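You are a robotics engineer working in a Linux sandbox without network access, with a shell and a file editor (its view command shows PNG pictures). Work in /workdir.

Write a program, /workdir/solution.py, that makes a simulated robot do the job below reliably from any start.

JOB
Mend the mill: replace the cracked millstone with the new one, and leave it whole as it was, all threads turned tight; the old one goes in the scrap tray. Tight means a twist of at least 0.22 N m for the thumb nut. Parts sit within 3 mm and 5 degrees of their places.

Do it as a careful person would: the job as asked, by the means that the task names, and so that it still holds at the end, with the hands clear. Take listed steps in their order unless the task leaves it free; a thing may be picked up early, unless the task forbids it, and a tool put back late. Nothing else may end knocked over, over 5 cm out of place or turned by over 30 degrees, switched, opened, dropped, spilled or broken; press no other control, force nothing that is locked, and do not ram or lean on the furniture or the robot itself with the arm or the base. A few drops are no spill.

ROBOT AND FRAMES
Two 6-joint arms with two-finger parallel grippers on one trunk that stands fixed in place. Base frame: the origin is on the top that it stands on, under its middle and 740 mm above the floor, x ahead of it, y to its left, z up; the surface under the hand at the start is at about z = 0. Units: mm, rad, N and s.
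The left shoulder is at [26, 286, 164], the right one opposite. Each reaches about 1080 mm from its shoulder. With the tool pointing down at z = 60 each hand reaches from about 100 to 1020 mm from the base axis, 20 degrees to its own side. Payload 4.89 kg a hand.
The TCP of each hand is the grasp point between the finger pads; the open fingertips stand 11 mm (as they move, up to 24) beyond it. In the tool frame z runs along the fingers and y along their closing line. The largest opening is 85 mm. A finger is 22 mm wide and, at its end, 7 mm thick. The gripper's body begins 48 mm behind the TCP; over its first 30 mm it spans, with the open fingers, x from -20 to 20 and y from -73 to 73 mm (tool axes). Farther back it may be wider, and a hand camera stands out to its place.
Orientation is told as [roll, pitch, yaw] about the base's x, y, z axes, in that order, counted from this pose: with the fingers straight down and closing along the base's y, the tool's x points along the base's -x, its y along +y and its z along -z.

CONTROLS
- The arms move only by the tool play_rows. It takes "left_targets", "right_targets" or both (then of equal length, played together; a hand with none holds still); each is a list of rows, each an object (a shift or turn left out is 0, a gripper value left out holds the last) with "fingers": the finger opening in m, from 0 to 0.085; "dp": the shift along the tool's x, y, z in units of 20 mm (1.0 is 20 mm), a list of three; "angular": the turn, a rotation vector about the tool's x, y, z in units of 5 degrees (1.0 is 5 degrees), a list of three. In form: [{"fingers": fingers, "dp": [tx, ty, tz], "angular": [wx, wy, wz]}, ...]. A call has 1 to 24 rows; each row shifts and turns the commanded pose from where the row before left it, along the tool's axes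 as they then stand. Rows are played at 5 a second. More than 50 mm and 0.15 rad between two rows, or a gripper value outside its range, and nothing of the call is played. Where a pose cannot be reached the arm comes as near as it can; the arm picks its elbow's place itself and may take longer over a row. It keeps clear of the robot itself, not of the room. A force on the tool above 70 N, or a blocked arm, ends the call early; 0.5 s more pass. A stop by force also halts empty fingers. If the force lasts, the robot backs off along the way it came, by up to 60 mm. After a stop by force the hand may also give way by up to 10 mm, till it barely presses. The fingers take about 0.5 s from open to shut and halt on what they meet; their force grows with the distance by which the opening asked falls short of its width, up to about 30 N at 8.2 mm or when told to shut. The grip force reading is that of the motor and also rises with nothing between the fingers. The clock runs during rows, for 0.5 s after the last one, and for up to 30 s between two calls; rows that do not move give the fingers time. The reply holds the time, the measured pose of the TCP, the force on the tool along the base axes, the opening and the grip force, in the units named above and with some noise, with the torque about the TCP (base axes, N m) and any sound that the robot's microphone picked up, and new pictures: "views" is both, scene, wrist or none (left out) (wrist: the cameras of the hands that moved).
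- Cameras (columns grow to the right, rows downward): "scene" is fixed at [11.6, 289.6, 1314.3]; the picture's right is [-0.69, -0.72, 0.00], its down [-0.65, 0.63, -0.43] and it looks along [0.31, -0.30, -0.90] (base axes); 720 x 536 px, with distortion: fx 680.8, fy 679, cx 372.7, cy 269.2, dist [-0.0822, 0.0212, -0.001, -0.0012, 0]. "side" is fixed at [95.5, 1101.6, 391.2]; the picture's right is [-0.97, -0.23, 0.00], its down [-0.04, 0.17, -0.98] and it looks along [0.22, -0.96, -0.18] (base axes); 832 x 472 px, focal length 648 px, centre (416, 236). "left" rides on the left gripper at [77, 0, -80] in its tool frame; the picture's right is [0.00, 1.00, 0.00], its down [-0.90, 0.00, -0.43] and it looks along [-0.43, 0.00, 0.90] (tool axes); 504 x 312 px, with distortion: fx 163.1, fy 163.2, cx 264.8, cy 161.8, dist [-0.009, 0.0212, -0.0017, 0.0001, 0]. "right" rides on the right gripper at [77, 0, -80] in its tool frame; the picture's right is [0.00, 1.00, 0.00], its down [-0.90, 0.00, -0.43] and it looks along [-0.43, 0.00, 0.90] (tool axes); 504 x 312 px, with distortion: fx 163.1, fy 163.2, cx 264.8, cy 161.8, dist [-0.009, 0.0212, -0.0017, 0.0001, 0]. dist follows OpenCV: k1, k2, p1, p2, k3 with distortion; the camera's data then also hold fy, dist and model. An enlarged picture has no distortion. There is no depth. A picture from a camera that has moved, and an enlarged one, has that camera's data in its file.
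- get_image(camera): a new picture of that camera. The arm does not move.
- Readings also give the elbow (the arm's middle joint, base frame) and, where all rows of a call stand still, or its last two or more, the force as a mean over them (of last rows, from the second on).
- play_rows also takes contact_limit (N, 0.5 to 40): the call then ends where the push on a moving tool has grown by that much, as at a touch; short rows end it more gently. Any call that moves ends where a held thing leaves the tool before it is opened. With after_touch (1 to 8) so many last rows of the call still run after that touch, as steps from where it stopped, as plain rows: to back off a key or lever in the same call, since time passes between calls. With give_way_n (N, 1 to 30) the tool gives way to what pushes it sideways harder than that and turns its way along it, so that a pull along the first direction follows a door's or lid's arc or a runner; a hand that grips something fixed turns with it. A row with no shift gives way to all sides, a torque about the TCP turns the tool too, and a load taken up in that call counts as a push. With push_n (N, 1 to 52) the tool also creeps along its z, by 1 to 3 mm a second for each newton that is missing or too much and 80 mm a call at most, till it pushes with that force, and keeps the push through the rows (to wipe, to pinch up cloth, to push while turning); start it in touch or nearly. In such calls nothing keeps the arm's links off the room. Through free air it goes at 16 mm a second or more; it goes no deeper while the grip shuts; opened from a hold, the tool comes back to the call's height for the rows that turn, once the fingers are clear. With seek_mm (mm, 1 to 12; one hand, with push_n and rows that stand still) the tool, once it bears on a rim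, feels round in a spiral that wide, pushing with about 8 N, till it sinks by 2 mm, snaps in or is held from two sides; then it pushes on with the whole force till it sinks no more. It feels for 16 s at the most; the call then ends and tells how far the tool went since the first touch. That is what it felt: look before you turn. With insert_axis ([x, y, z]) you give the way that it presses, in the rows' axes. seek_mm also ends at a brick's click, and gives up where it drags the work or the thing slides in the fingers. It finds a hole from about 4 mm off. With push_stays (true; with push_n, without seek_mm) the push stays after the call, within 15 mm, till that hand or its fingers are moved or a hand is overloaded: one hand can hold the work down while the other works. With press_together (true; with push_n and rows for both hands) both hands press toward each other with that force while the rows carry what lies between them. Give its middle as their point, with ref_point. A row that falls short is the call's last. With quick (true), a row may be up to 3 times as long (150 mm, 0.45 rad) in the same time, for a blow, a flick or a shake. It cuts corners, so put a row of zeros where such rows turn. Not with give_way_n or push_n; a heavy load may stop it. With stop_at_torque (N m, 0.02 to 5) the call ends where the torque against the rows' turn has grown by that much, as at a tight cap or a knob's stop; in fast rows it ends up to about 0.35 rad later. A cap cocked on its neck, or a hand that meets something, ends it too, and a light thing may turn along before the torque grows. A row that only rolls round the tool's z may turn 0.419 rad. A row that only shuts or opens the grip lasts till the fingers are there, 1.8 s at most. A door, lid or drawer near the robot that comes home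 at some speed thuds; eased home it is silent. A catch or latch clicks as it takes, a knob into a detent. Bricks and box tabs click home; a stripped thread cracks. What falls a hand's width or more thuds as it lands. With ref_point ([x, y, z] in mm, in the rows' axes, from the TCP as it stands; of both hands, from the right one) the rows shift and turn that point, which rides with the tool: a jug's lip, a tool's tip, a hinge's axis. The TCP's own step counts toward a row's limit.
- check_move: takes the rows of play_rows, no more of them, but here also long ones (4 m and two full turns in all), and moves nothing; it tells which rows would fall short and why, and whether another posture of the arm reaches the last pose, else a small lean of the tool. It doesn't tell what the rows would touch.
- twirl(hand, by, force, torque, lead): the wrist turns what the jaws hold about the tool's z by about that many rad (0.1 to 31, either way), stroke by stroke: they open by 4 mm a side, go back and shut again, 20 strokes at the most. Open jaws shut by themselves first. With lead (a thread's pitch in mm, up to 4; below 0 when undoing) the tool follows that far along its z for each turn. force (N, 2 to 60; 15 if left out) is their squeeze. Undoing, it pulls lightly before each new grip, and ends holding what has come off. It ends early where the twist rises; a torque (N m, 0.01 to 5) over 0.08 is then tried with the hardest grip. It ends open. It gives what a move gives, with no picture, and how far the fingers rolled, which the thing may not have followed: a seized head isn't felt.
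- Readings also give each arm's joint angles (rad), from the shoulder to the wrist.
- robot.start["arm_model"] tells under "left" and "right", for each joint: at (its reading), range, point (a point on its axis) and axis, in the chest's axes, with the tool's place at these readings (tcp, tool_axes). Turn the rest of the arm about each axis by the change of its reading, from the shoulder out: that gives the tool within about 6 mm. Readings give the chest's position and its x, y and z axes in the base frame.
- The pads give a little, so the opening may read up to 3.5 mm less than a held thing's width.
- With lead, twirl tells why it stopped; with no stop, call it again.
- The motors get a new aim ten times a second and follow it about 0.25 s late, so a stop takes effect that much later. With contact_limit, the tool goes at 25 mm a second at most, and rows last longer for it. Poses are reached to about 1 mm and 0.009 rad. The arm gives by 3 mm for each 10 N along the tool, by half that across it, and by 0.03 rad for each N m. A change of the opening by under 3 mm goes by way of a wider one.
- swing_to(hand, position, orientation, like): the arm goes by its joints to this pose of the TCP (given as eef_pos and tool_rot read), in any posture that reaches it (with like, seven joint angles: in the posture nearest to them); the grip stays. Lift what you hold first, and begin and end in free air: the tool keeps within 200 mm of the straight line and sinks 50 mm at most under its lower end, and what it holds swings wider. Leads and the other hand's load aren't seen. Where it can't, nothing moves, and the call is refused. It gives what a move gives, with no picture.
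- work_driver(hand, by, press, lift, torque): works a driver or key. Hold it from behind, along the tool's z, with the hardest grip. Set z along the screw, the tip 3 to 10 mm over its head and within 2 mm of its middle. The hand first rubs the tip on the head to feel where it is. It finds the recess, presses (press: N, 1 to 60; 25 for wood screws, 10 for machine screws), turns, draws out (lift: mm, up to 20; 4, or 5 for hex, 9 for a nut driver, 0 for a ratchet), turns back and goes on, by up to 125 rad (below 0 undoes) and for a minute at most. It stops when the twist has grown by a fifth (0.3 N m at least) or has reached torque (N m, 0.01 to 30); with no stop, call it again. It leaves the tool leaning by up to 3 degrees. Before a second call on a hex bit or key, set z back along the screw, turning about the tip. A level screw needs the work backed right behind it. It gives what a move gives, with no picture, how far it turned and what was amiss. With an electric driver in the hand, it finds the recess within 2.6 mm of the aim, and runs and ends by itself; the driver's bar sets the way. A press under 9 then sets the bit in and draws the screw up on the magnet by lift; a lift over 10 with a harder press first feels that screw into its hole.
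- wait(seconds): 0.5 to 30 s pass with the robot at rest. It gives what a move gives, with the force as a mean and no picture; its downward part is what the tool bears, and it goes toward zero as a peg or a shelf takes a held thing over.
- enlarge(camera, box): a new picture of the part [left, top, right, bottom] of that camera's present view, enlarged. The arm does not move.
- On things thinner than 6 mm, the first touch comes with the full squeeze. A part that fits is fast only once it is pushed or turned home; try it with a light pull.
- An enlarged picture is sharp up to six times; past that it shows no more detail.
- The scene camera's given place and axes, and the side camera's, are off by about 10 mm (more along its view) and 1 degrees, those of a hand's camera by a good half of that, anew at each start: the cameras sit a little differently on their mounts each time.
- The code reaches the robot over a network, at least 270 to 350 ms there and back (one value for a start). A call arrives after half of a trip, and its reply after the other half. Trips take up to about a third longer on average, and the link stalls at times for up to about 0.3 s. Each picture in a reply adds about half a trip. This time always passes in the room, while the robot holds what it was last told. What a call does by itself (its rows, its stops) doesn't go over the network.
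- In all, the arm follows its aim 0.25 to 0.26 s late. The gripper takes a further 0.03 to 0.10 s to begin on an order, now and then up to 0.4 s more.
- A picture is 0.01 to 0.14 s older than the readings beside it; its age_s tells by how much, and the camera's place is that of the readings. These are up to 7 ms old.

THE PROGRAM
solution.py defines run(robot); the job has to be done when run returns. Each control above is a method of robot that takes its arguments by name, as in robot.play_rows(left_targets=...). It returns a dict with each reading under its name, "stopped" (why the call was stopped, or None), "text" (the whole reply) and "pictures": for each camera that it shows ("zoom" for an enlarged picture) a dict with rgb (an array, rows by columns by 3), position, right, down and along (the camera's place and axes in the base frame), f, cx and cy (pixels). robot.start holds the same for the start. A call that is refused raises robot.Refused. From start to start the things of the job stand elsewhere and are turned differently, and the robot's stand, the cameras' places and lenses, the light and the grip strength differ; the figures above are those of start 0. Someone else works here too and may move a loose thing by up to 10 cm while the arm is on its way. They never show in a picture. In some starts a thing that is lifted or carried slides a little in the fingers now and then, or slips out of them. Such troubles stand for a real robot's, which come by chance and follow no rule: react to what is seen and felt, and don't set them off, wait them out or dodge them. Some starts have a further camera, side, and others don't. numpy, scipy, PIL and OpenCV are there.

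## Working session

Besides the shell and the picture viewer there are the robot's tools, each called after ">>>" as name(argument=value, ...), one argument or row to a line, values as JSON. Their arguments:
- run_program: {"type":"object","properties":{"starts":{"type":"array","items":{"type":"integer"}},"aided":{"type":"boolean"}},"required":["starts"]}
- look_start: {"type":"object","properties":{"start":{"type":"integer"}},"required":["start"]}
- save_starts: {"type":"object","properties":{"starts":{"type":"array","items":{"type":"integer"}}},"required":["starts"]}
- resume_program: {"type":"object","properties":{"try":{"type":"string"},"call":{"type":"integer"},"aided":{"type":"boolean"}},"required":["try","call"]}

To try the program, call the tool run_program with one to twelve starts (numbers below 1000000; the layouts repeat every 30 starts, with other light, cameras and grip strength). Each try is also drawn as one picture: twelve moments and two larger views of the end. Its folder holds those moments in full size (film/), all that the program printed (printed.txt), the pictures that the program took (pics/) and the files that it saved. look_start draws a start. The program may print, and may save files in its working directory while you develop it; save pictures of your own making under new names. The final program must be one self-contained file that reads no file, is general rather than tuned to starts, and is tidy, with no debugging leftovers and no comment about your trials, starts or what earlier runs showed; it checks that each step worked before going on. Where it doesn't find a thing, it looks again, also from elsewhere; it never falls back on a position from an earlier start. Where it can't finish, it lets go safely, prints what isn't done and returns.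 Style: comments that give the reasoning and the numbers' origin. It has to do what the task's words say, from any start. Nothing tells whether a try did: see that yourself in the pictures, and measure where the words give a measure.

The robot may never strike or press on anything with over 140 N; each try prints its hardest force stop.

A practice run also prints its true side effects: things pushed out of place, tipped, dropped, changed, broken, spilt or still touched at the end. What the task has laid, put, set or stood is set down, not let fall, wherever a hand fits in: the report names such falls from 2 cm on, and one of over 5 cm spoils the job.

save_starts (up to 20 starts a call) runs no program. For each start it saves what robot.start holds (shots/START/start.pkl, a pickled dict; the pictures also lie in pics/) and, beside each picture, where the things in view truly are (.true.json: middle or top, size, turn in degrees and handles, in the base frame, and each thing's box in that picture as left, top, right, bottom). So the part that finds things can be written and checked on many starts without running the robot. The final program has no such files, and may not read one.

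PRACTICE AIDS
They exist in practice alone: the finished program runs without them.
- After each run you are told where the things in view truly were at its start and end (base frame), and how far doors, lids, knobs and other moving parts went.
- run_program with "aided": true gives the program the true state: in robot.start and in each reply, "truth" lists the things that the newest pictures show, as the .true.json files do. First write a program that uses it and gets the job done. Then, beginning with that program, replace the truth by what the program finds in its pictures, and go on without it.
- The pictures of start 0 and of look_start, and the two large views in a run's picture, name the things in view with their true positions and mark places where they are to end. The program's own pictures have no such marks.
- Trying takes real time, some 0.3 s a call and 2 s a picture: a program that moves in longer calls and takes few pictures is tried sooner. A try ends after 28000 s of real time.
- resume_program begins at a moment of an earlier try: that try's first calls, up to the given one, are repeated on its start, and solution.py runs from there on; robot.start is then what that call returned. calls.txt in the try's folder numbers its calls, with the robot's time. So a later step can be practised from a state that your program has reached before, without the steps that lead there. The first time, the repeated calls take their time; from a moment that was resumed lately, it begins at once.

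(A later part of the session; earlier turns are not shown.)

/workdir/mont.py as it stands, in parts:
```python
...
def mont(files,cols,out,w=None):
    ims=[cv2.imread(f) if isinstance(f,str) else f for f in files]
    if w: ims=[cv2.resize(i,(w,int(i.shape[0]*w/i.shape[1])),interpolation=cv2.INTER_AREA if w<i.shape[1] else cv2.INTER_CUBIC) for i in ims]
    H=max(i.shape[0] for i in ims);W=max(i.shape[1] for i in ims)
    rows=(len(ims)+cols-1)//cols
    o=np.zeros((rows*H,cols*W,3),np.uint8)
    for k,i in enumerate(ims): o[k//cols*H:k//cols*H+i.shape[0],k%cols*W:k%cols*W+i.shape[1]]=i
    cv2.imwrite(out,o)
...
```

```bash
cd /workdir; cat > lib1.py <<'E'
import numpy as np, pickle, cv2, math
from scipy.spatial.transform import Rotation as Rot
R0=np.diag([-1.,1,-1])
LOG=open('log.txt','w')
def log(*a):
    print(*a,file=LOG,flush=True)
def down(yaw): return Rot.from_euler('z',yaw).as_matrix()@R0
np.set_printoptions(precision=2,suppress=True,linewidth=200)
def wrap(a,per=2*np.pi): return (a+per/2)%per-per/2
class Arm:
    def __init__(s,robot,side):
        s.r=robot;s.side=side;s.last=robot.start;s.cp=s.p;s.cR=s.R;s.yaw=s.g('tool_rot')[2]
    def g(s,k): return np.array(s.last[s.side+'_'+k])
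    @property
    def p(s): return s.g('eef_pos')
    @property
    def R(s): return Rot.from_euler('xyz',s.g('tool_rot')).as_matrix()@R0
    @property
    def F(s): return s.g('mean force') if s.side+'_mean force' in s.last else s.g('ft_force')
    def st(s,tag=''):
        log(tag,'t',s.last['clock'],'p',s.p,'e',s.p-s.cp,'rot',np.degrees(s.g('tool_rot')),'F',s.F,'T',s.g('torque'),'gap',s.g('finger_gap'),'stop',s.last['stopped'],*[l for l in s.last['text'].split('\n') if not l.startswith(('left','right','clock','chest'))])
    def play(s,rows,**k):
        s.last=s.r.play_rows(**{s.side+'_targets':rows},**k)
        if s.last['stopped'] or 'push_n' in k: s.cp=s.p;s.cR=s.R
        return s.last
    def go(s,p=None,yaw=None,step=40,astep=0.14,fingers=None,hold=0,R=None,**k):
        p=s.cp.copy() if p is None else np.array(p,float)
        yaw=s.yaw if yaw is None else yaw
        R=down(yaw) if R is None else R
        dy=yaw-s.yaw
        a=Rot.from_matrix((Rot.from_euler('z',-dy).as_matrix()@R)@s.cR.T).as_rotvec()
        n=max(1,int(np.ceil(np.linalg.norm(p-s.cp)/step)),int(np.ceil((abs(dy)+np.linalg.norm(a))/astep)))
        rows=[];Rc=s.cR
        for i in range(1,n+1):
            Rn=Rot.from_euler('z',dy*i/n).as_matrix()@Rot.from_rotvec(a*i/n).as_matrix()@s.cR
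            rows.append({'dp':list(Rc.T@(p-s.cp)/n/20),'angular':list(np.degrees(Rot.from_matrix(Rc.T@Rn).as_rotvec())/5)});Rc=Rn
        if fingers is not None: rows[0]['fingers']=fingers/1000
        rows+=[{}]*hold
        s.cp=p;s.cR=R;s.yaw=yaw
        for i in range(0,len(rows),24):
            s.play(rows[i:i+24],**k)
            if s.last['stopped']:
                s.yaw=yaw+wrap(s.g('tool_rot')[2]-yaw);break
        return s.last
    def roll(s,dyaw,dz=0,rate=0.41,**k):
        n=int(np.ceil(abs(dyaw)/rate));y0=s.yaw;q0=s.g('joint angles')[6]
        rows=[{'angular':[0,0,np.degrees(-dyaw/n)/5],'dp':[0,0,-dz/n/20]} for i in range(n)]
        s.cp=s.cp-s.cR[:,2]*dz;s.cR=s.cR@Rot.from_euler('z',-dyaw).as_matrix();s.yaw+=dyaw
        s.play(rows,**k)
        if s.last['stopped'] or 'push_n' in k:
            y=y0+q0-s.g('joint angles')[6];s.yaw=y+wrap(s.g('tool_rot')[2]-y)
    def z(s,z,**k): return s.go([s.cp[0],s.cp[1],z],**k)
    def grip(s,mm,n=1,**k): return s.play([{'fingers':mm/1000}]+[{}]*n,**k)
    def wait(s,t=0.5): s.last=s.r.wait(seconds=t); return s.last
    def zoom(s,P,rad,cam=None,tag=None):
        cam=cam or s.side
        rep=s.r.get_image(camera=cam);S=rep['pictures'][cam]
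        d=np.array(P)-S['position']; z=d@S['along']; u=S['cx']+S['f']*(d@S['right'])/z; v=S['cy']+S['f']*(d@S['down'])/z
        w=rad*S['f']/z;H,W=S['rgb'].shape[:2]
        try: Z=s.r.enlarge(camera=cam,box=[int(max(0,u-w*1.6)),int(max(0,v-w)),int(min(W,u+w*1.6)),int(min(H,v+w))])['pictures']['zoom']
        except s.r.Refused: Z=None
        if tag: pickle.dump(dict(full=S,zoom=Z,p=s.p,R=s.R,truth=rep.get('truth'),gap=s.g('finger_gap')),open(tag+'.pkl','wb'))
        return Z
def truth(rep):
    return {t['name']:t for t in rep.get('truth',[]) if 'centre' in t}
def tr(robot,*names,cam='right'):
    T=truth(robot.get_image(camera=cam))
    for n in names:
        t=T.get(n); log('   truth',n,t and (t['centre'],t['yaw'],t['tilt'],t['foot_top_z']))
    return T
def park(L,ang):
    L.z(430)
    for a in np.linspace(0.2,ang,4):
        L.go([60+420*np.cos(a),420+420*np.sin(a),430],a+.3)
E
cat > exp.py <<'E'
def run(robot):
    A=Arm(robot,'right');L=Arm(robot,'left')
    c=np.array([370.5,-10.,0]);up=np.array([0,0,1.])
    park(L,1.7);L.st('left')
    A.z(400);A.go([300,-10,400],0,views='both')
    pts=[(47,158),(61,163),(90,156),(118,240),(190,244),(215,246),(388,225),(20,250),(100,290),(0,150),(80,60),(60,-200),(150,-250)]
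    for q in pts:
        o=[]
        for yaw in (0,1.57,-1.57,3.1):
            rows=[{'dp':list(A.R.T@(np.array([q[0],q[1],300])-A.p)/20)},{'angular':[0,0,-np.degrees(yaw)/5]},{'dp':[0,0,12]}]
            t=robot.check_move(right_targets=rows)['text']
            o.append('ok' if 'every row' in t else t[t.find('(row'):][:50])
        log(q,o)
    k=0
    for yaw,z,dx,dy in ((0,180,0,0),(-1.57,180,0,0),(1.57,180,0,0),(3.14,180,0,0),(3.14,260,0,0),(1.57,260,0,60),(0,260,60,0),(0,180,0,70),(0,180,0,-70)):
        A.go(c+[dx,dy,z],yaw,hold=2);A.zoom(c+112*up,30,tag='cal%d'%k);k+=1
    A.go(c+140*up,-2.2,fingers=46,hold=1)
    z=121
    for i in range(14):
        A.go(c+z*up,step=10);A.st('at')
        A.grip(0)
        A.roll(5.7,1.15)
        z0=A.p[2]
        A.z(A.cp[2]+2,hold=3);A.st('pull')
        if A.F[2]>-3 and A.p[2]-z0>1: break
        A.z(A.cp[2]-2);A.grip(46,0)
        z+=1.15
        A.roll(-5.7)
    A.z(175,step=10);A.roll(-A.yaw);A.wait();A.st('up');A.zoom(A.p-16*up,30,tag='heldnut')
    A.go([200,60,175],0);A.z(35);A.z(15,step=1.5,contact_limit=4);A.st('nut down');A.grip(50);A.z(100,hold=1);A.zoom([200,60,16],30,tag='tablenut')
    A.z(190);A.go(c+190*up,-np.pi/2,fingers=56,hold=1);A.zoom(c+96*up,50,tag='sagcrank')
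    A.z(125);A.z(108,step=5,contact_limit=5);A.st('atcrank');A.grip(0);A.st('grip');A.zoom(c+96*up,50,'side')
    A.z(140,step=3,contact_limit=10);A.wait();A.st('crank up');A.zoom(A.p-12*up,50,tag='heldcrank0');tr(robot,'mill crank')
    A.z(170);A.go([190,-40,170]);A.z(45);A.z(15,step=1.5,contact_limit=10);A.st('crank down');tr(robot,'mill crank');A.grip(56);A.z(110,hold=1);A.zoom([190,-60,12],60,tag='tablecrank');tr(robot,'mill crank')
    A.z(190);A.go(c+170*up,0,fingers=40,hold=1);A.zoom(c+80*up,60,tag='oldstone')
    A.z(125);A.z(109,step=5,contact_limit=5);A.st('atstone');A.grip(0);A.st('grip')
    A.z(190,step=5,contact_limit=15);A.wait();A.st('stone up');A.zoom(A.p-35*up,60,tag='heldold');tr(robot,'cracked millstone')
    A.z(220);A.go([285,-242,220]);A.z(80);A.z(55,step=1.5,contact_limit=6);A.st('stone down');A.grip(40);A.z(200,hold=1);A.zoom([285,-242,25],110,tag='tray');tr(robot,'cracked millstone')
    for k,yaw in enumerate((0,-1.57)):
        A.go(c+170*up,yaw,hold=1);A.zoom(c+90*up,40,tag='spindle%d'%k)
    A.zoom(c+80*up,50,'side',tag='sidespindle')
    n=np.array([373,198,0.]);yaw=np.radians(15)
    A.z(200);A.go(n+200*up,yaw,hold=1);A.zoom(n+30*up,70,tag='new0');A.z(120,hold=1);A.zoom(n+30*up,70,tag='new1')
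    A.z(80);A.z(63,step=5,contact_limit=5);A.st('atnew');A.grip(0);A.st('grip')
    A.z(190,step=10);A.wait();A.st('new up');A.zoom(A.p-35*up,60,tag='heldnew');tr(robot,'new millstone')
    A.go(c+190*up,0,hold=2);A.st('over');tr(robot,'new millstone')
    A.z(160,step=2,contact_limit=6);A.st('in1')
    A.z(100,step=3,contact_limit=8);A.st('in2');tr(robot,'new millstone')
    A.grip(40);A.z(170,hold=1);A.zoom(c+80*up,60,tag='newon');tr(robot,'new millstone')
    A.go([190,-40,170],-np.pi/2,fingers=56);T=tr(robot,'mill crank')['mill crank']
    ya=np.radians(T['yaw']);h=np.array(T['centre'])-36*np.array([np.cos(ya),np.sin(ya),0])
    A.go([h[0],h[1],45],ya);A.z(24,step=4,contact_limit=5);A.st('atcrank');A.grip(0);A.st('grip')
    A.z(150,step=10);A.wait();A.st('crank up');A.zoom(A.p-12*up,50,tag='heldcrank1');tr(robot,'mill crank')
    A.go(c+150*up,-np.pi/2,hold=1);A.z(125,step=5,contact_limit=5);A.st('over');A.zoom(A.p-12*up,50,tag='heldcrank2')
    A.z(100,step=1.5,contact_limit=6);A.st('crank on');tr(robot,'mill crank')
    A.grip(56);A.z(170,hold=1);A.zoom(c+96*up,50,tag='crankon');tr(robot,'mill crank','new millstone')
    A.go([200,60,170],0,fingers=50);T=tr(robot,'thumb nut')['thumb nut'];h=T['centre']
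    A.go([h[0],h[1],45]);A.z(25.5,step=4,contact_limit=5);A.st('atnut');A.grip(0);A.st('grip')
    A.z(165,step=15);A.go(c+165*up,3.4);A.z(145,hold=2);A.st('over');A.zoom(A.p-12*up,30,tag='heldnut2');tr(robot,'thumb nut')
    A.z(120,step=1.2,contact_limit=4);A.st('nut on');tr(robot,'thumb nut')
E
cat lib1.py exp.py > solution.py
```

```text
(no output)
```

>>> run_program(
  starts=[10],
  aided=true,
)

```text
start 10: the program ran to its end; ended at 329 s after 259 calls; force stops 0; side effects: fm nut is still touched; picture: runs/008_start10/film.png
truly, at the start (base frame, mm): new millstone middle [373.0, 198.0, 25.0], turned 105.0 degrees; mill crank middle [371.0, -46.0, 113.0], turned -90.0 degrees; thumb nut middle [370.0, -10.0, 104.0], turned -90.0 degrees; cracked millstone middle [370.0, -10.0, 71.0], turned -90.0 degrees; scrap tray top [285.0, -242.0, 4.0], turned -121.0 degrees; press spindle middle [430.0, 315.0, 56.0], turned -90.0 degrees; spindle holder middle [430.0, 315.0, 18.0], turned -90.0 degrees; leaflet middle [617.0, -60.0, 133.0], turned -83.0 degrees; pressing block middle [430.0, 420.0, 18.0], turned -90.0 degrees; wing nut middle [336.0, 335.0, 12.0], turned -50.0 degrees; scrap tray middle [285.0, -242.0, 13.0], turned -121.0 degrees; wing nut middle [336.0, 420.0, 12.0], turned -90.0 degrees
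truly, at the end (base frame, mm): new millstone middle [373.0, 198.0, 25.0], turned 105.0 degrees; mill crank middle [379.0, -54.0, 76.0], turned -80.0 degrees; thumb nut middle [370.0, -10.0, 112.0], turned 29.0 degrees; cracked millstone middle [284.0, -242.0, 29.0], turned -90.0 degrees; scrap tray top [285.0, -242.0, 4.0], turned -121.0 degrees; leaflet middle [617.0, -60.0, 133.0], turned -83.0 degrees; scrap tray middle [285.0, -242.0, 13.0], turned -121.0 degrees; press spindle middle [430.0, 315.0, 56.0], turned -90.0 degrees; spindle holder middle [430.0, 315.0, 18.0], turned -90.0 degrees; wing nut middle [336.0, 335.0, 12.0], turned -50.0 degrees; cross beam middle [246.0, 400.0, 14.0], turned -87.0 degrees; wing nut middle [336.0, 420.0, 12.0], turned -90.0 degrees; pressing block middle [430.0, 420.0, 18.0], turned -90.0 degrees
```

```bash
cd /workdir; d=$(ls -d runs/* | tail -1); cut -c1-330 $d/log.txt | grep -v '^at \|^pull'; tail -3 $d/calls.txt
```

```text
left t 10.4 p [  7.8 835.5 431. ] e [ 1.91 -1.    1.  ] rot [  0.11   0.   114.42] F [ 0.4 -0.7 -0.3] T [-0.01 -0.02  0.01] gap 85.1 stop None
(47, 158) ['ok', 'ok', 'ok', 'ok']
(61, 163) ['ok', 'ok', 'ok', 'ok']
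(90, 156) ['ok', 'ok', 'ok', 'ok']
(118, 240) ['ok', '(row 2: the arm would meet the other arm; short by', '(row 2: the arm would meet the other arm; short by', '(row 2: the arm would meet the other arm; short by']
(190, 244) ['ok', 'ok', 'ok', 'ok']
(215, 246) ['ok', 'ok', 'ok', 'ok']
(388, 225) ['ok', 'ok', 'ok', 'ok']
(20, 250) ['ok', 'ok', 'ok', 'ok']
(100, 290) ['(row 1: the arm would meet the other arm; short by', '(row 1: the arm would meet the other arm; short by', '(row 1: the arm would meet the other arm; short by', '(row 1: the arm would meet the other arm; short by']
(0, 150) ["(row 3: the arm would meet the robot's body; short", "(row 3: the arm would meet the robot's body; short", "(row 3: the arm would meet the robot's body; short", "(row 3: the arm would meet the robot's body; short"]
(80, 60) ['ok', 'ok', 'ok', 'ok']
(60, -200) ['ok', 'ok', 'ok', 'ok']
(150, -250) ["(row 3: the arm would meet the robot's body; short", "(row 3: the arm would meet the robot's body; short", "(row 3: the arm would meet the robot's body; short", "(row 3: the arm would meet the robot's body; short"]
up t 166.8 p [371.   -9.8 176.1] e [0.5 0.2 1.1] rot [0.   0.   0.11] F [ 0.22  0.19 -1.13] T [-0.02 -0.03  0.02] gap 32.7 stop None
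nut down t 173.8 p [200.5  61.5  26.9] e [0. 0. 0.] rot [0.   0.   0.11] F [ 0.3 -0.6  0.8] T [-0.02 -0.03  0.  ] gap 32.7 stop stopped in row 9 (right hand): the force on the tool changed by as much as was asked; the commanded pose now lies on the row's line, as far along as the tool got stopped in row 9 (right hand): the force
atcrank t 185.9 p [369.6 -11.2 107.8] e [-0.9 -1.2 -0.2] rot [  0.11   0.   -90.07] F [-0.2 -0.3  0.7] T [ 0.01  0.04 -0.02] gap 56.7 stop None
grip t 187.9 p [369.7 -11.2 108. ] e [-0.8 -1.2  0. ] rot [  0.11   0.11 -90.07] F [ 0.14 -0.27  0.18] T [0.03 0.01 0.02] gap 40.0 stop None
crank up t 193.1 p [370.4 -10.7 138.9] e [-0.1 -0.7 -1.1] rot [  0.11   0.23 -90.07] F [-0.14 -0.33 -1.63] T [0.06 0.01 0.  ] gap 40.0 stop None
   truth mill crank ([370.0, -49.0, 141.0], -90.0, 8, [105.0, 178.0])
crank down t 203.0 p [189.8 -40.4  22.6] e [0. 0. 0.] rot [  0.    -0.52 -90.01] F [-0.5  0.1  1.1] T [-0.12  0.   -0.04] gap 40.0 stop stopped in row 17 (right hand): the force on the tool changed by as much as was asked; the commanded pose now lies on the row's line, as far along as the tool got stopped in row 17 (right hand):
   truth mill crank ([190.0, -76.0, 30.0], -90.0, 1, [0.0, 60.0])
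   truth mill crank ([190.0, -75.0, 29.0], -90.0, 0, [0.0, 58.0])
atstone t 216.1 p [370.6 -12.5 108.2] e [ 0.1 -2.5 -0.8] rot [ 0.29 -0.11 -0.52] F [ 0.2 -0.1 -1. ] T [-0.01  0.02  0.  ] gap 40.4 stop None
grip t 217.5 p [370.5 -10.7 109.1] e [ 0.  -0.7  0.1] rot [ 0.57 -0.17  0.  ] F [0.74 4.45 0.66] T [ 0.23  0.06 -0.04] gap 21.9 stop None
stone up t 223.0 p [370.9 -12.5 189.9] e [ 0.4 -2.5 -0.1] rot [ 0.29 -0.11  0.  ] F [-0.1   0.36 -5.36] T [-0.01  0.01  0.01] gap 21.9 stop None
   truth cracked millstone ([370.0, -12.0, 152.0], -90.0, 0, [126.0, 177.0])
stone down t 232.0 p [ 284.  -242.4   67.5] e [0. 0. 0.] rot [ 0.29 -0.11  0.  ] F [ 0.  -0.2 -5. ] T [0.02 0.01 0.01] gap 21.9 stop stopped in row 10 (right hand): the force on the tool changed by as much as was asked; the commanded pose now lies on the row's line, as far along as the tool got stopped in row 10 (right hand): th
   truth cracked millstone ([284.0, -242.0, 29.0], -90.0, 0, [4.0, 54.0])
atnew t 255.6 p [375.2 197.8  64.4] e [ 2.2 -0.2  1.4] rot [ 0.29  0.   14.9 ] F [ 0.5 -0.3  0.4] T [0.06 0.01 0.  ] gap 40.0 stop None
grip t 257.2 p [375.1 197.8  64.6] e [ 2.1 -0.2  1.6] rot [ 0.29  0.   14.78] F [-0.3   0.15  0.69] T [ 0.05  0.12 -0.1 ] gap 21.9 stop None
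new up t 260.9 p [374.8 196.8 128.6] e [-0.4 -0.4 -0.9] rot [ 0.29  0.11 14.9 ] F [-0.02  0.2  -0.03] T [-0.04 -0.01  0.  ] gap 0.0 stop None
   truth new millstone ([373.0, 198.0, 25.0], 105.0, 0, [0.0, 50.0])
over t 264.6 p [370.7  -9.6 189. ] e [ 0.2  0.4 -1. ] rot [0.11 0.   0.23] F [-0.14 -0.92  0.14] T [ 0.    0.   -0.02] gap 0.0 stop None
   truth new millstone ([373.0, 198.0, 25.0], 105.0, 0, [0.0, 50.0])
in1 t 268.9 p [369.9  -9.6 158.5] e [-0.6  0.4 -1.5] rot [0.11 0.11 0.29] F [ 0.1 -0.5 -0.2] T [ 0.01  0.01 -0.01] gap 0.0 stop None
in2 t 271.8 p [369.8 -10.  135. ] e [0. 0. 0.] rot [0.11 0.11 0.29] F [0.2 0.4 1.2] T [ 0.01  0.   -0.01] gap 0.0 stop stopped in row 10 (right hand): the force on the tool changed by as much as was asked; the commanded pose now lies on the row's line, as far along as the tool got stopped in row 10 (right hand): the force on the
   truth new millstone ([373.0, 198.0, 25.0], 105.0, 0, [0.0, 50.0])
   truth new millstone ([373.0, 198.0, 25.0], 105.0, 0, [0.0, 50.0])
   truth mill crank ([190.0, -75.0, 29.0], -90.0, 0, [0.0, 58.0])
atcrank t 283.3 p [190.9 -38.5  22.6] e [ 0.9  0.5 -1.4] rot [  0.11   0.11 -90.01] F [-0.9 -0.6  0.4] T [0.01 0.01 0.03] gap 55.8 stop None
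grip t 284.9 p [190.8 -38.   22.7] e [ 0.8  1.  -1.3] rot [  0.06   0.17 -90.01] F [-0.08 -0.08  0.7 ] T [ 0.13 -0.01  0.  ] gap 40.1 stop None
crank up t 289.6 p [189.6 -38.5 150.2] e [-0.4  0.5  0.2] rot [  0.11  -0.11 -90.01] F [-0.31 -0.12 -1.72] T [0.12 0.02 0.02] gap 40.1 stop None
   truth mill crank ([190.0, -76.0, 157.0], -90.0, 0, [127.0, 186.0])
over t 294.7 p [370.5 -10.2 125.5] e [ 0.  -0.2  0.5] rot [  0.11  -0.11 -90.13] F [ 0.2  0.5 -1. ] T [0.06 0.   0.  ] gap 40.1 stop None
crank on t 299.8 p [370.8  -9.8 100.2] e [0.3 0.2 0.2] rot [  0.11  -0.11 -90.01] F [ 0.6 -0.1 -1.8] T [ 0.11  0.02 -0.01] gap 40.1 stop None
   truth mill crank ([371.0, -47.0, 107.0], -90.0, 0, [77.0, 136.0])
   truth mill crank ([379.0, -54.0, 76.0], -80.0, 11, [37.0, 116.0])
   truth new millstone ([373.0, 198.0, 25.0], 105.0, 0, [0.0, 50.0])
   truth thumb nut ([201.0, 61.0, 8.0], -166.0, 0, [0.0, 16.0])
atnut t 311.4 p [200.7  61.3  25.1] e [-0.3  0.3 -0.4] rot [-0.11 -0.23 -0.4 ] F [-0.3  1.  -0.6] T [-0.01 -0.01 -0.02] gap 50.2 stop None
grip t 312.8 p [200.6  61.3  25.3] e [-0.4  0.3 -0.2] rot [-0.11 -0.23 -0.4 ] F [-0.29 -0.04  0.38] T [-0.02 -0.01 -0.01] gap 32.7 stop None
over t 323.6 p [373.2  -9.  145.5] e [2.7 1.  0.5] rot [   0.29    0.23 -165.58] F [ 0.44  0.33 -1.14] T [-0.01 -0.03  0.01] gap 32.7 stop None
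   truth thumb nut ([373.0, -9.0, 128.0], 29.0, 1, [120.0, 137.0])
nut on t 328.6 p [370.8  -9.8 129. ] e [0. 0. 0.] rot [   0.11    0.23 -165.58] F [1.1 0.4 0. ] T [ 0.09  0.08 -0.01] gap 32.7 stop stopped in row 15 (right hand): the force on the tool changed by as much as was asked; the commanded pose now lies on the row's line, as far along as the tool got stopped in row 15 (right hand): the
   truth thumb nut ([370.0, -10.0, 112.0], 29.0, 0, [104.0, 120.0])
257 324.7 s get_image
258 328.6 s play_rows
259 328.9 s get_image
```

```bash
cd /workdir; d=$(ls -d runs/* | tail -1); cat $d/printed.txt | head; grep -n "25[5-9]\.\|26[0-2]\." $d/calls.txt | grep -v "^[0-9]*:2[5-6][0-9] 3"; python3 - <<E
import pickle,cv2,mont
ims=[]
for t in 'cal0 heldnut tablenut sagcrank heldcrank0 tablecrank oldstone heldold tray spindle0 sidespindle new1'.split():
    try: D=pickle.load(open('$d/'+t+'.pkl','rb'))
    except Exception as e: print(e);continue
    im=D['zoom']['rgb'][:,:,::-1].copy();cv2.putText(im,t,(5,20),0,.7,(255,0,255),2);ims.append(im)
mont.mont(ims,3,'v/a.png',600)
E
```

```text
208:208 255.6 s play_rows
209:209 257.2 s play_rows
210:210 259.6 s play_rows
211:211 260.9 s wait
212:212 261.2 s get_image
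213:213 261.6 s enlarge
214:214 262.1 s get_image
```

View /workdir/v/a.png

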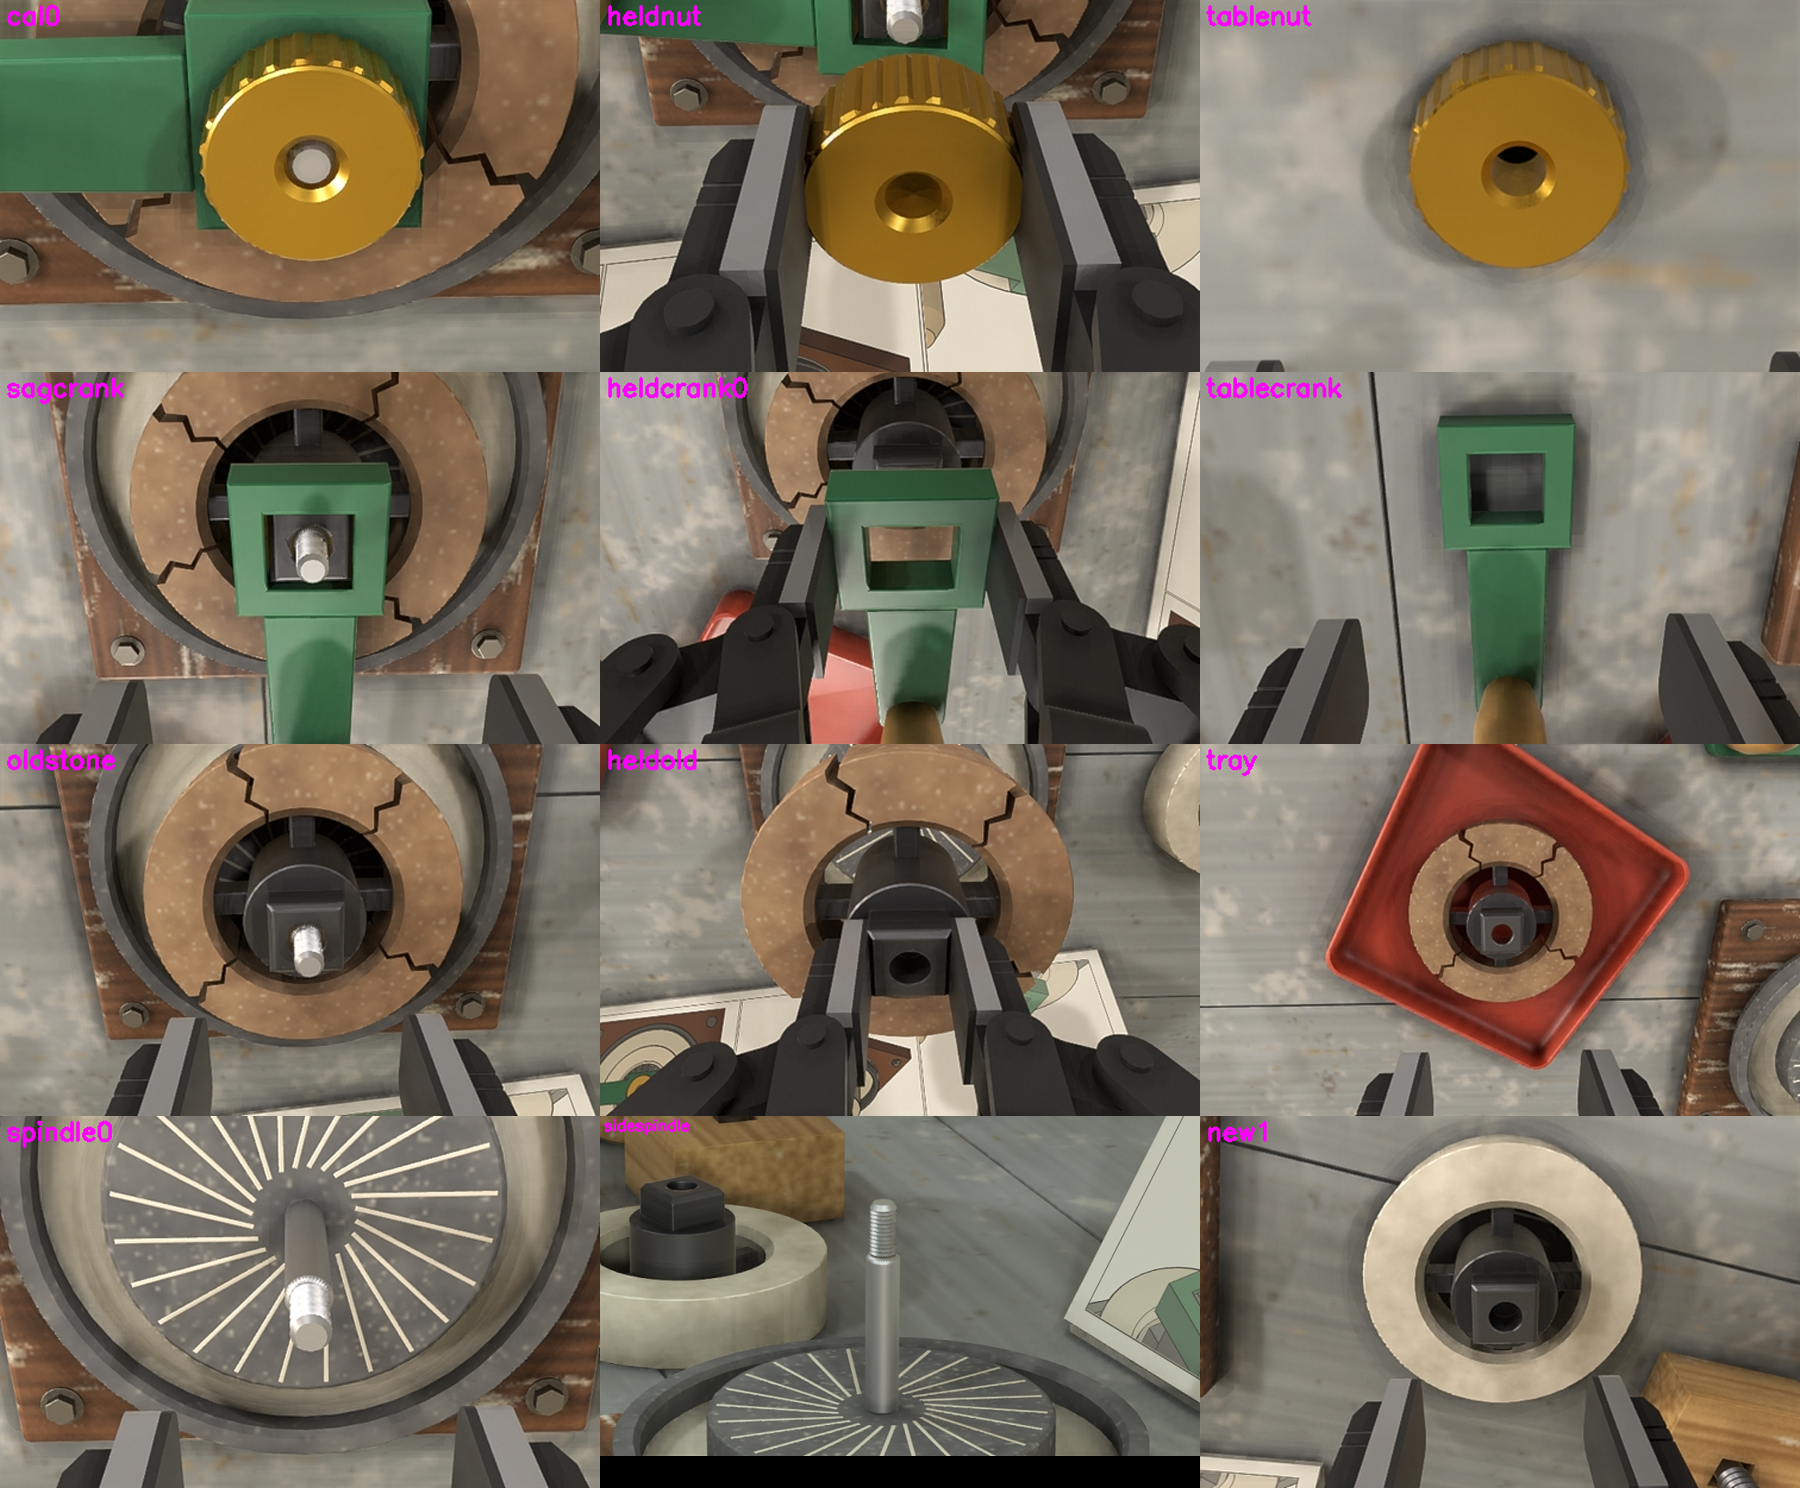

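```bash
cd /workdir; sed -i "s/'stop',s.last\['stopped'\],\*\[/'stop',*[/" lib1.py; cat > exp.py <<'E'
def run(robot):
    A=Arm(robot,'right');up=np.array([0,0,1.]);c=np.array([370.5,-10.,0])
    A.st('start');log(A.g('grip_force'))
    for i in range(10):
        A.z(A.cp[2]+10,step=10);A.st('up');tr(robot,'new millstone')
        if A.last['stopped']: break
    A.zoom([373,198,60],80,'side')
    if A.g('finger_gap')<10:
        A.grip(40);A.go([373,198,80],hold=1);A.z(62.5,step=5,contact_limit=5);A.st('atnew');A.grip(0);A.st('grip')
    A.z(190,step=10);A.st('new up');A.wait();A.st('new up');A.zoom(A.p-35*up,60,tag='heldnew');tr(robot,'new millstone')
    if A.g('finger_gap')<10: return
    A.go(c+190*up,0,hold=2);A.st('over');tr(robot,'new millstone')
    A.z(160,step=2,contact_limit=6);A.st('in1')
    A.z(100,step=3,contact_limit=8);A.st('in2');tr(robot,'new millstone')
    A.grip(40);A.z(170,hold=1);A.zoom(c+80*up,60,tag='newon');tr(robot,'new millstone')
    A.go([190,-40,170],-np.pi/2,fingers=56);T=tr(robot,'mill crank')['mill crank']
    ya=np.radians(T['yaw']);h=np.array(T['centre'])-36*np.array([np.cos(ya),np.sin(ya),0])
    A.go([h[0],h[1],45],ya);A.z(24,step=4,contact_limit=5);A.st('atcrank');A.grip(0);A.st('grip')
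    A.z(150,step=10);A.st('crank up');A.zoom(A.p-12*up,50,tag='heldcrank1');tr(robot,'mill crank')
    A.go(c+150*up,-np.pi/2,hold=1);A.z(125,step=5,contact_limit=5);A.st('over');A.zoom(A.p-12*up,50,tag='heldcrank2')
    A.z(100,step=1.5,contact_limit=6);A.st('crank on');tr(robot,'mill crank')
    A.grip(56);A.z(170,hold=1);A.zoom(c+96*up,50,tag='crankon');tr(robot,'mill crank','new millstone')
    A.go([200,60,170],0,fingers=50);T=tr(robot,'thumb nut')['thumb nut'];h=T['centre']
    A.go([h[0],h[1],45]);A.z(25.5,step=4,contact_limit=5);A.st('atnut');A.grip(0);A.st('grip')
    A.z(165,step=15);A.go(c+165*up,3.4);A.z(145,hold=2);A.st('over');A.zoom(A.p-12*up,30,tag='heldnut2');tr(robot,'thumb nut')
    A.z(120,step=1.2,contact_limit=4);A.st('nut on');tr(robot,'thumb nut')
    z=A.cp[2]
    A.z(z-1.2,hold=3);A.st('press')
    for i in range(9):
        A.roll(-5.6,-1.1,stop_at_torque=0.25,rate=0.41 if i<5 else 0.15*1.6);A.st('turned');tr(robot,'thumb nut','mill crank','new millstone')
        if A.last['stopped']: break
        z=A.p[2]
        A.grip(46,0);A.roll(5.6);A.go(c+z*up);A.grip(0)
    A.wait();A.st('end')
E
cat lib1.py exp.py > solution.py
```

```text
(no output)
```

>>> resume_program(
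  try="008_start10",
  call=209,
  aided=true,
)

```text
start 10: the program ran to its end; ended at 369 s after 77 calls; force stops 0; side effects: fm nut is still touched; picture: runs/009_start10/film.png
truly, at the start (base frame, mm): new millstone middle [373.0, 198.0, 25.0], turned 105.0 degrees; mill crank middle [371.0, -46.0, 113.0], turned -90.0 degrees; thumb nut middle [370.0, -10.0, 104.0], turned -90.0 degrees; cracked millstone middle [370.0, -10.0, 71.0], turned -90.0 degrees; scrap tray top [285.0, -242.0, 4.0], turned -121.0 degrees; press spindle middle [430.0, 315.0, 56.0], turned -90.0 degrees; spindle holder middle [430.0, 315.0, 18.0], turned -90.0 degrees; leaflet middle [617.0, -60.0, 133.0], turned -83.0 degrees; pressing block middle [430.0, 420.0, 18.0], turned -90.0 degrees; wing nut middle [336.0, 335.0, 12.0], turned -50.0 degrees; scrap tray middle [285.0, -242.0, 13.0], turned -121.0 degrees; wing nut middle [336.0, 420.0, 12.0], turned -90.0 degrees
truly, at the end (base frame, mm): new millstone middle [370.0, -9.0, 71.0], turned 90.0 degrees; mill crank middle [370.0, -49.0, 110.0], turned -90.0 degrees; thumb nut middle [371.0, -10.0, 111.0], turned 98.0 degrees; cracked millstone middle [284.0, -242.0, 29.0], turned -90.0 degrees; scrap tray top [285.0, -242.0, 4.0], turned -121.0 degrees; leaflet middle [617.0, -60.0, 133.0], turned -83.0 degrees; scrap tray middle [285.0, -242.0, 13.0], turned -121.0 degrees; press spindle middle [430.0, 315.0, 56.0], turned -90.0 degrees; spindle holder middle [430.0, 315.0, 18.0], turned -90.0 degrees; wing nut middle [336.0, 335.0, 12.0], turned -50.0 degrees; cross beam middle [246.0, 400.0, 14.0], turned -87.0 degrees
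```

```bash
cd /workdir; d=$(ls -d runs/* | tail -1); sed 's/; the commanded pose now.*//' $d/log.txt | cut -c1-300; tail -3 $d/calls.txt
```

```text
start t 257.2 p [375.2 197.5  64.6] e [0. 0. 0.] rot [ 0.29  0.   14.78] F [-0.48  0.5   0.54] T [ 0.04  0.2  -0.09] gap 21.9 stop
35.8
up t 258.2 p [375.5 197.5  72.6] e [ 0.3  0.  -2. ] rot [ 0.17  0.11 14.9 ] F [ 0.6  0.6 -5.7] T [-0.05 -0.03 -0.01] gap 21.9 stop
   truth new millstone ([373.0, 197.0, 35.0], 105.0, 0, [10.0, 60.0])
up t 259.9 p [376.1 198.   84.4] e [ 0.9  0.5 -0.2] rot [-0.23  0.17 14.84] F [ 0.6  0.6 -0.4] T [-0.01  0.    0.  ] gap 0.0 stop
   truth new millstone ([373.0, 197.0, 25.0], 105.0, 0, [0.0, 50.0])
up t 261.3 p [376.1 197.9  84.3] e [0. 0. 0.] rot [-0.23  0.17 14.84] F [0.8 0.3 0.3] T [0.   0.04 0.01] gap 0.0 stop stopped in row 1 (right hand): the held thing left the tool; the commanded pose is now the measured one
   truth new millstone ([373.0, 197.0, 25.0], 105.0, 0, [0.0, 50.0])
atnew t 267.0 p [373.9 198.1  62. ] e [ 0.9  0.1 -0.5] rot [-0.23  0.17 14.84] F [0.  0.3 0.7] T [-0.02  0.   -0.02] gap 40.1 stop
grip t 268.6 p [373.4 198.2  62.5] e [0.4 0.2 0. ] rot [ 0.23  0.   14.9 ] F [ 0.49 -0.46  0.69] T [ 0.17 -0.1  -0.1 ] gap 21.8 stop
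new up t 272.0 p [372.6 197.  189.4] e [-0.4 -1.  -0.6] rot [ 0.11  0.11 14.9 ] F [-0.7  0.3 -5.2] T [ 0.01 -0.03 -0.02] gap 21.8 stop
new up t 273.3 p [372.5 197.1 188.8] e [-0.5 -0.9 -1.2] rot [ 0.11  0.11 14.9 ] F [-0.02 -0.12 -5.47] T [0.01 0.02 0.01] gap 21.8 stop
   truth new millstone ([372.0, 197.0, 151.0], 105.0, 0, [126.0, 176.0])
over t 277.0 p [370.8  -9.1 187.9] e [ 0.3  0.9 -2.1] rot [-0.17 -0.17 -0.11] F [-0.32 -0.81 -5.32] T [0.01 0.03 0.01] gap 21.8 stop
   truth new millstone ([370.0, -9.0, 150.0], 90.0, 0, [125.0, 176.0])
in1 t 281.3 p [370.7 -10.  159.3] e [ 0.2  0.  -0.7] rot [-0.11 -0.17 -0.11] F [-0.8 -0.8 -4.7] T [ 0.01  0.02 -0.01] gap 21.8 stop
in2 t 285.9 p [370.5 -10.1 108.5] e [0. 0. 0.] rot [ 0.   -0.11  0.  ] F [ 0.3 -0.2 -6.3] T [0.01 0.   0.02] gap 21.8 stop stopped in row 19 (right hand): the force on the tool changed by as much as was asked
   truth new millstone ([370.0, -10.0, 71.0], 90.0, 0, [46.0, 96.0])
   truth new millstone ([370.0, -10.0, 71.0], 90.0, 0, [46.0, 96.0])
   truth mill crank ([190.0, -75.0, 29.0], -90.0, 0, [0.0, 58.0])
atcrank t 297.8 p [189.5 -38.6  24. ] e [-0.5  0.4  0. ] rot [ -0.29   0.   -90.07] F [ 0.2 -0.2 -0.1] T [-0.01 -0.02 -0.03] gap 56.6 stop
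grip t 299.2 p [189.7 -38.5  24.2] e [-0.3  0.5  0.2] rot [ -0.29   0.   -90.18] F [-0.5  -0.27  0.17] T [ 0.03  0.01 -0.02] gap 39.9 stop
crank up t 302.6 p [188.4 -39.1 151. ] e [-1.6 -0.1  1. ] rot [ -0.23   0.17 -90.07] F [-1.   0.  -2.1] T [ 0.07 -0.02  0.02] gap 39.9 stop
   truth mill crank ([188.0, -76.0, 156.0], -90.0, 0, [127.0, 185.0])
over t 307.7 p [369.8 -10.2 125.9] e [-0.7 -0.2  0.9] rot [ -0.23   0.17 -90.07] F [ 0.4 -0.5 -1.7] T [ 0.1  -0.01 -0.01] gap 39.9 stop
crank on t 311.1 p [370.5  -9.5 116.9] e [0. 0. 0.] rot [ -0.23   0.17 -90.07] F [-0.5  0.9 -0.7] T [0.11 0.03 0.  ] gap 39.9 stop stopped in row 8 (right hand): the force on the tool changed by as much as was asked
   truth mill crank ([371.0, -47.0, 122.0], -90.0, 0, [92.0, 151.0])
   truth mill crank ([374.0, -58.0, 106.0], -86.0, 28, [54.0, 159.0])
   truth new millstone ([370.0, -9.0, 71.0], 90.0, 0, [46.0, 96.0])
   truth thumb nut ([201.0, 61.0, 8.0], -166.0, 0, [0.0, 16.0])
atnut t 322.6 p [200.3  59.4  25.2] e [-0.7 -1.6 -0.3] rot [-0.29  0.    0.29] F [-0.2  0.   0.1] T [-0.01 -0.01 -0.05] gap 50.2 stop
grip t 324.1 p [200.6  59.4  25.4] e [-0.4 -1.6 -0.1] rot [-0.29  0.    0.29] F [-0.22  0.15  0.93] T [0.02 0.05 0.02] gap 32.7 stop
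over t 334.8 p [369.2 -10.8 144.5] e [-1.3 -0.8 -0.5] rot [   0.11   -0.11 -165.41] F [-0.31 -0.13 -1.04] T [0.   0.01 0.01] gap 32.7 stop
   truth thumb nut ([369.0, -11.0, 127.0], 29.0, 0, [119.0, 135.0])
nut on t 339.3 p [370.3 -10.6 134.8] e [0. 0. 0.] rot [   0.11    0.   -165.41] F [ 0.1 -0.4  1.1] T [-0.03  0.02 -0.01] gap 32.7 stop stopped in row 11 (right hand): the force on the tool changed by as much as was asked
   truth thumb nut ([370.0, -11.0, 117.0], 29.0, 0, [109.0, 125.0])
press t 341.3 p [370.3 -10.6 134.7] e [0.  0.  1.1] rot [   0.      0.   -164.95] F [ 0.04 -0.68  2.37] T [ 0.02  0.02 -0.01] gap 32.7 stop
turned t 344.9 p [370.4 -10.3 134.6] e [0.1 0.3 2.1] rot [  -0.17   -0.11 -126.11] F [-1.  -1.3  6.6] T [0.05 0.05 0.01] gap 32.7 stop
   truth thumb nut ([370.0, -11.0, 117.0], 68.0, 0, [109.0, 125.0])
   truth mill crank ([372.0, -57.0, 105.0], -87.0, 22, [58.0, 153.0])
   truth new millstone ([370.0, -9.0, 71.0], 90.0, 0, [46.0, 96.0])
turned t 357.0 p [367.9 -10.1 142.3] e [-2.6 -0.1  8.8] rot [  -0.23    0.   -125.82] F [-9.5 -3.8 23.9] T [-0.1   0.26  0.03] gap 0.0 stop
   truth thumb nut ([371.0, -10.0, 111.0], 118.0, 0, [103.0, 119.0])
   truth mill crank ([370.0, -49.0, 110.0], -90.0, 9, [73.0, 148.0])
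   truth new millstone ([370.0, -9.0, 71.0], 90.0, 0, [46.0, 96.0])
turned t 366.9 p [370.6  -9.9 142.5] e [0. 0. 0.] rot [  0.     0.   165.58] F [-0.2 -0.4 -0.2] T [0.01 0.01 0.  ] gap 0.0 stop stopped in row 3 (right hand): the held thing left the tool; the commanded pose is now the measured one
   truth thumb nut ([371.0, -10.0, 111.0], 98.0, 0, [103.0, 119.0])
   truth mill crank ([370.0, -49.0, 110.0], -90.0, 9, [73.0, 148.0])
   truth new millstone ([370.0, -9.0, 71.0], 90.0, 0, [46.0, 96.0])
end t 368.6 p [370.7  -9.7 142.5] e [0.1 0.2 0. ] rot [ -0.06   0.   165.58] F [-0.05 -0.09  0.16] T [ 0.   -0.02 -0.02] gap 0.0 stop
284 366.9 s play_rows
285 367.2 s get_image
286 368.6 s wait
```

```bash
cd /workdir; python3 - <<'E'
import pickle,numpy as np
for s in range(0,30,2):
    st=pickle.load(open(f'shots/{s}/start.pkl','rb'));p=st['pictures']
    print(s,p['side']['position'],p['right']['f'],p['right']['rgb'].shape,p['right']['dist'],end=' | ' if s%4==0 else '\n')
E
cat > exp.py <<'E'
def park(L):
    L.z(430)
    for a in np.linspace(0.2,2.2,5):
        L.go([60+360*np.cos(a),420+360*np.sin(a),430],a+.3,step=50)
def run(robot):
    A=Arm(robot,'right');L=Arm(robot,'left');up=np.array([0,0,1.])
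    park(L);L.st('left')
    A.z(400)
    for k,(p,yaw) in enumerate((([280,-60,380],0),([250,100,380],0),([200,0,380],np.pi/2))):
        A.go(p,yaw,hold=1,views='both' if k==0 else 'wrist');A.st('survey')
        pickle.dump(dict(pics=A.last['pictures'],truth=A.last['truth'],p=A.p,R=A.R),open('survey%d.pkl'%k,'wb'))
        if k==0: T=truth(A.last)
        else: T.update(truth(A.last))
    c=np.array(T['thumb nut']['centre']);c[2]=0
    k=0
    for yaw,z,dx,dy in ((3.14,180,0,0),(1.57,180,0,50),(1.57,260,0,70),(0,180,0,0),(-1.57,180,0,0)):
        A.go(c+[dx,dy,z],yaw,hold=2);A.zoom(c+112*up,30,tag='cal%d'%k);k+=1
    n=np.array(T['new millstone']['centre']);n[2]=0
    A.z(220);A.go(n+220*up+[60,0,0],0,hold=1);A.st('overstone');A.zoom(n+30*up,80,tag='new0');T=tr(robot,'new millstone')
    t=T['new millstone'];n=np.array(t['centre']);n[2]=0
    yaw=wrap(np.radians(t['yaw']),np.pi/2)
    A.go(n+120*up,yaw,hold=1,fingers=40);A.st('low');A.zoom(n+30*up,70,tag='new1');T=tr(robot,'new millstone')
    t=T['new millstone'];n=np.array(t['centre']);n[2]=0
    yaw=wrap(np.radians(t['yaw']),np.pi/2)
    for i in range(3):
        A.go(n+80*up,yaw,fingers=40);A.z(62.5,step=5,contact_limit=5);A.st('atnew');tr(robot,'new millstone');A.grip(0);A.st('grip')
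        A.z(190,step=15);A.st('new up');tr(robot,'new millstone')
        if A.g('finger_gap')>10: break
    A.zoom(A.p-35*up,60,tag='heldnew')
    A.go(c+230*up,0);A.st('carried');tr(robot,'new millstone');A.zoom(A.p-35*up,60,tag='heldnew2')
    A.go(n+190*up,0);A.st('carried');tr(robot,'new millstone')
    A.z(75);A.z(55,step=2,contact_limit=5);A.st('down');A.grip(40);A.z(150)
E
cat lib1.py exp.py > solution.py
```

```text
0 [  95.5 1101.6  391.2] 163.1 (312, 504, 3) [-0.009   0.0212 -0.0017  0.0001  0.    ] | 2 [591.1 707.5 409. ] 163.1 (312, 504, 3) [-0.009   0.0212 -0.0017  0.0001  0.    ]
4 [  259.8 -1224.    425.5] 163.1 (312, 504, 3) [-0.009   0.0212 -0.0017  0.0001  0.    ] | 6 [308.4 872.6 347.4] 163.1 (312, 504, 3) [-0.009   0.0212 -0.0017  0.0001  0.    ]
8 [ 19.9 705.  389.2] 163.1 (312, 504, 3) [-0.009   0.0212 -0.0017  0.0001  0.    ] | 10 [  66.2 -802.5  395.9] 163.1 (312, 504, 3) [-0.009   0.0212 -0.0017  0.0001  0.    ]
12 [  50.4 1084.8  542.8] 163.1 (312, 504, 3) [-0.009   0.0212 -0.0017  0.0001  0.    ] | 14 [134.9 755.  513.1] 163.1 (312, 504, 3) [-0.009   0.0212 -0.0017  0.0001  0.    ]
16 [  63.5 -750.8  457.8] 163.1 (312, 504, 3) [-0.009   0.0212 -0.0017  0.0001  0.    ] | 18 [121.6 796.6 423.2] 163.1 (312, 504, 3) [-0.009   0.0212 -0.0017  0.0001  0.    ]
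20 [ 122.1 -786.7  329.6] 163.1 (312, 504, 3) [-0.009   0.0212 -0.0017  0.0001  0.    ] | 22 [  18.7 -730.1  519.5] 163.1 (312, 504, 3) [-0.009   0.0212 -0.0017  0.0001  0.    ]
24 [ 27.6 728.  533.2] 163.1 (312, 504, 3) [-0.009   0.0212 -0.0017  0.0001  0.    ] | 26 [ 177.5 -834.5  357.2] 163.1 (312, 504, 3) [-0.009   0.0212 -0.0017  0.0001  0.    ]
28 [ -49.9 -727.3  468.8] 163.1 (312, 504, 3) [-0.009   0.0212 -0.0017  0.0001  0.    ] | 
```

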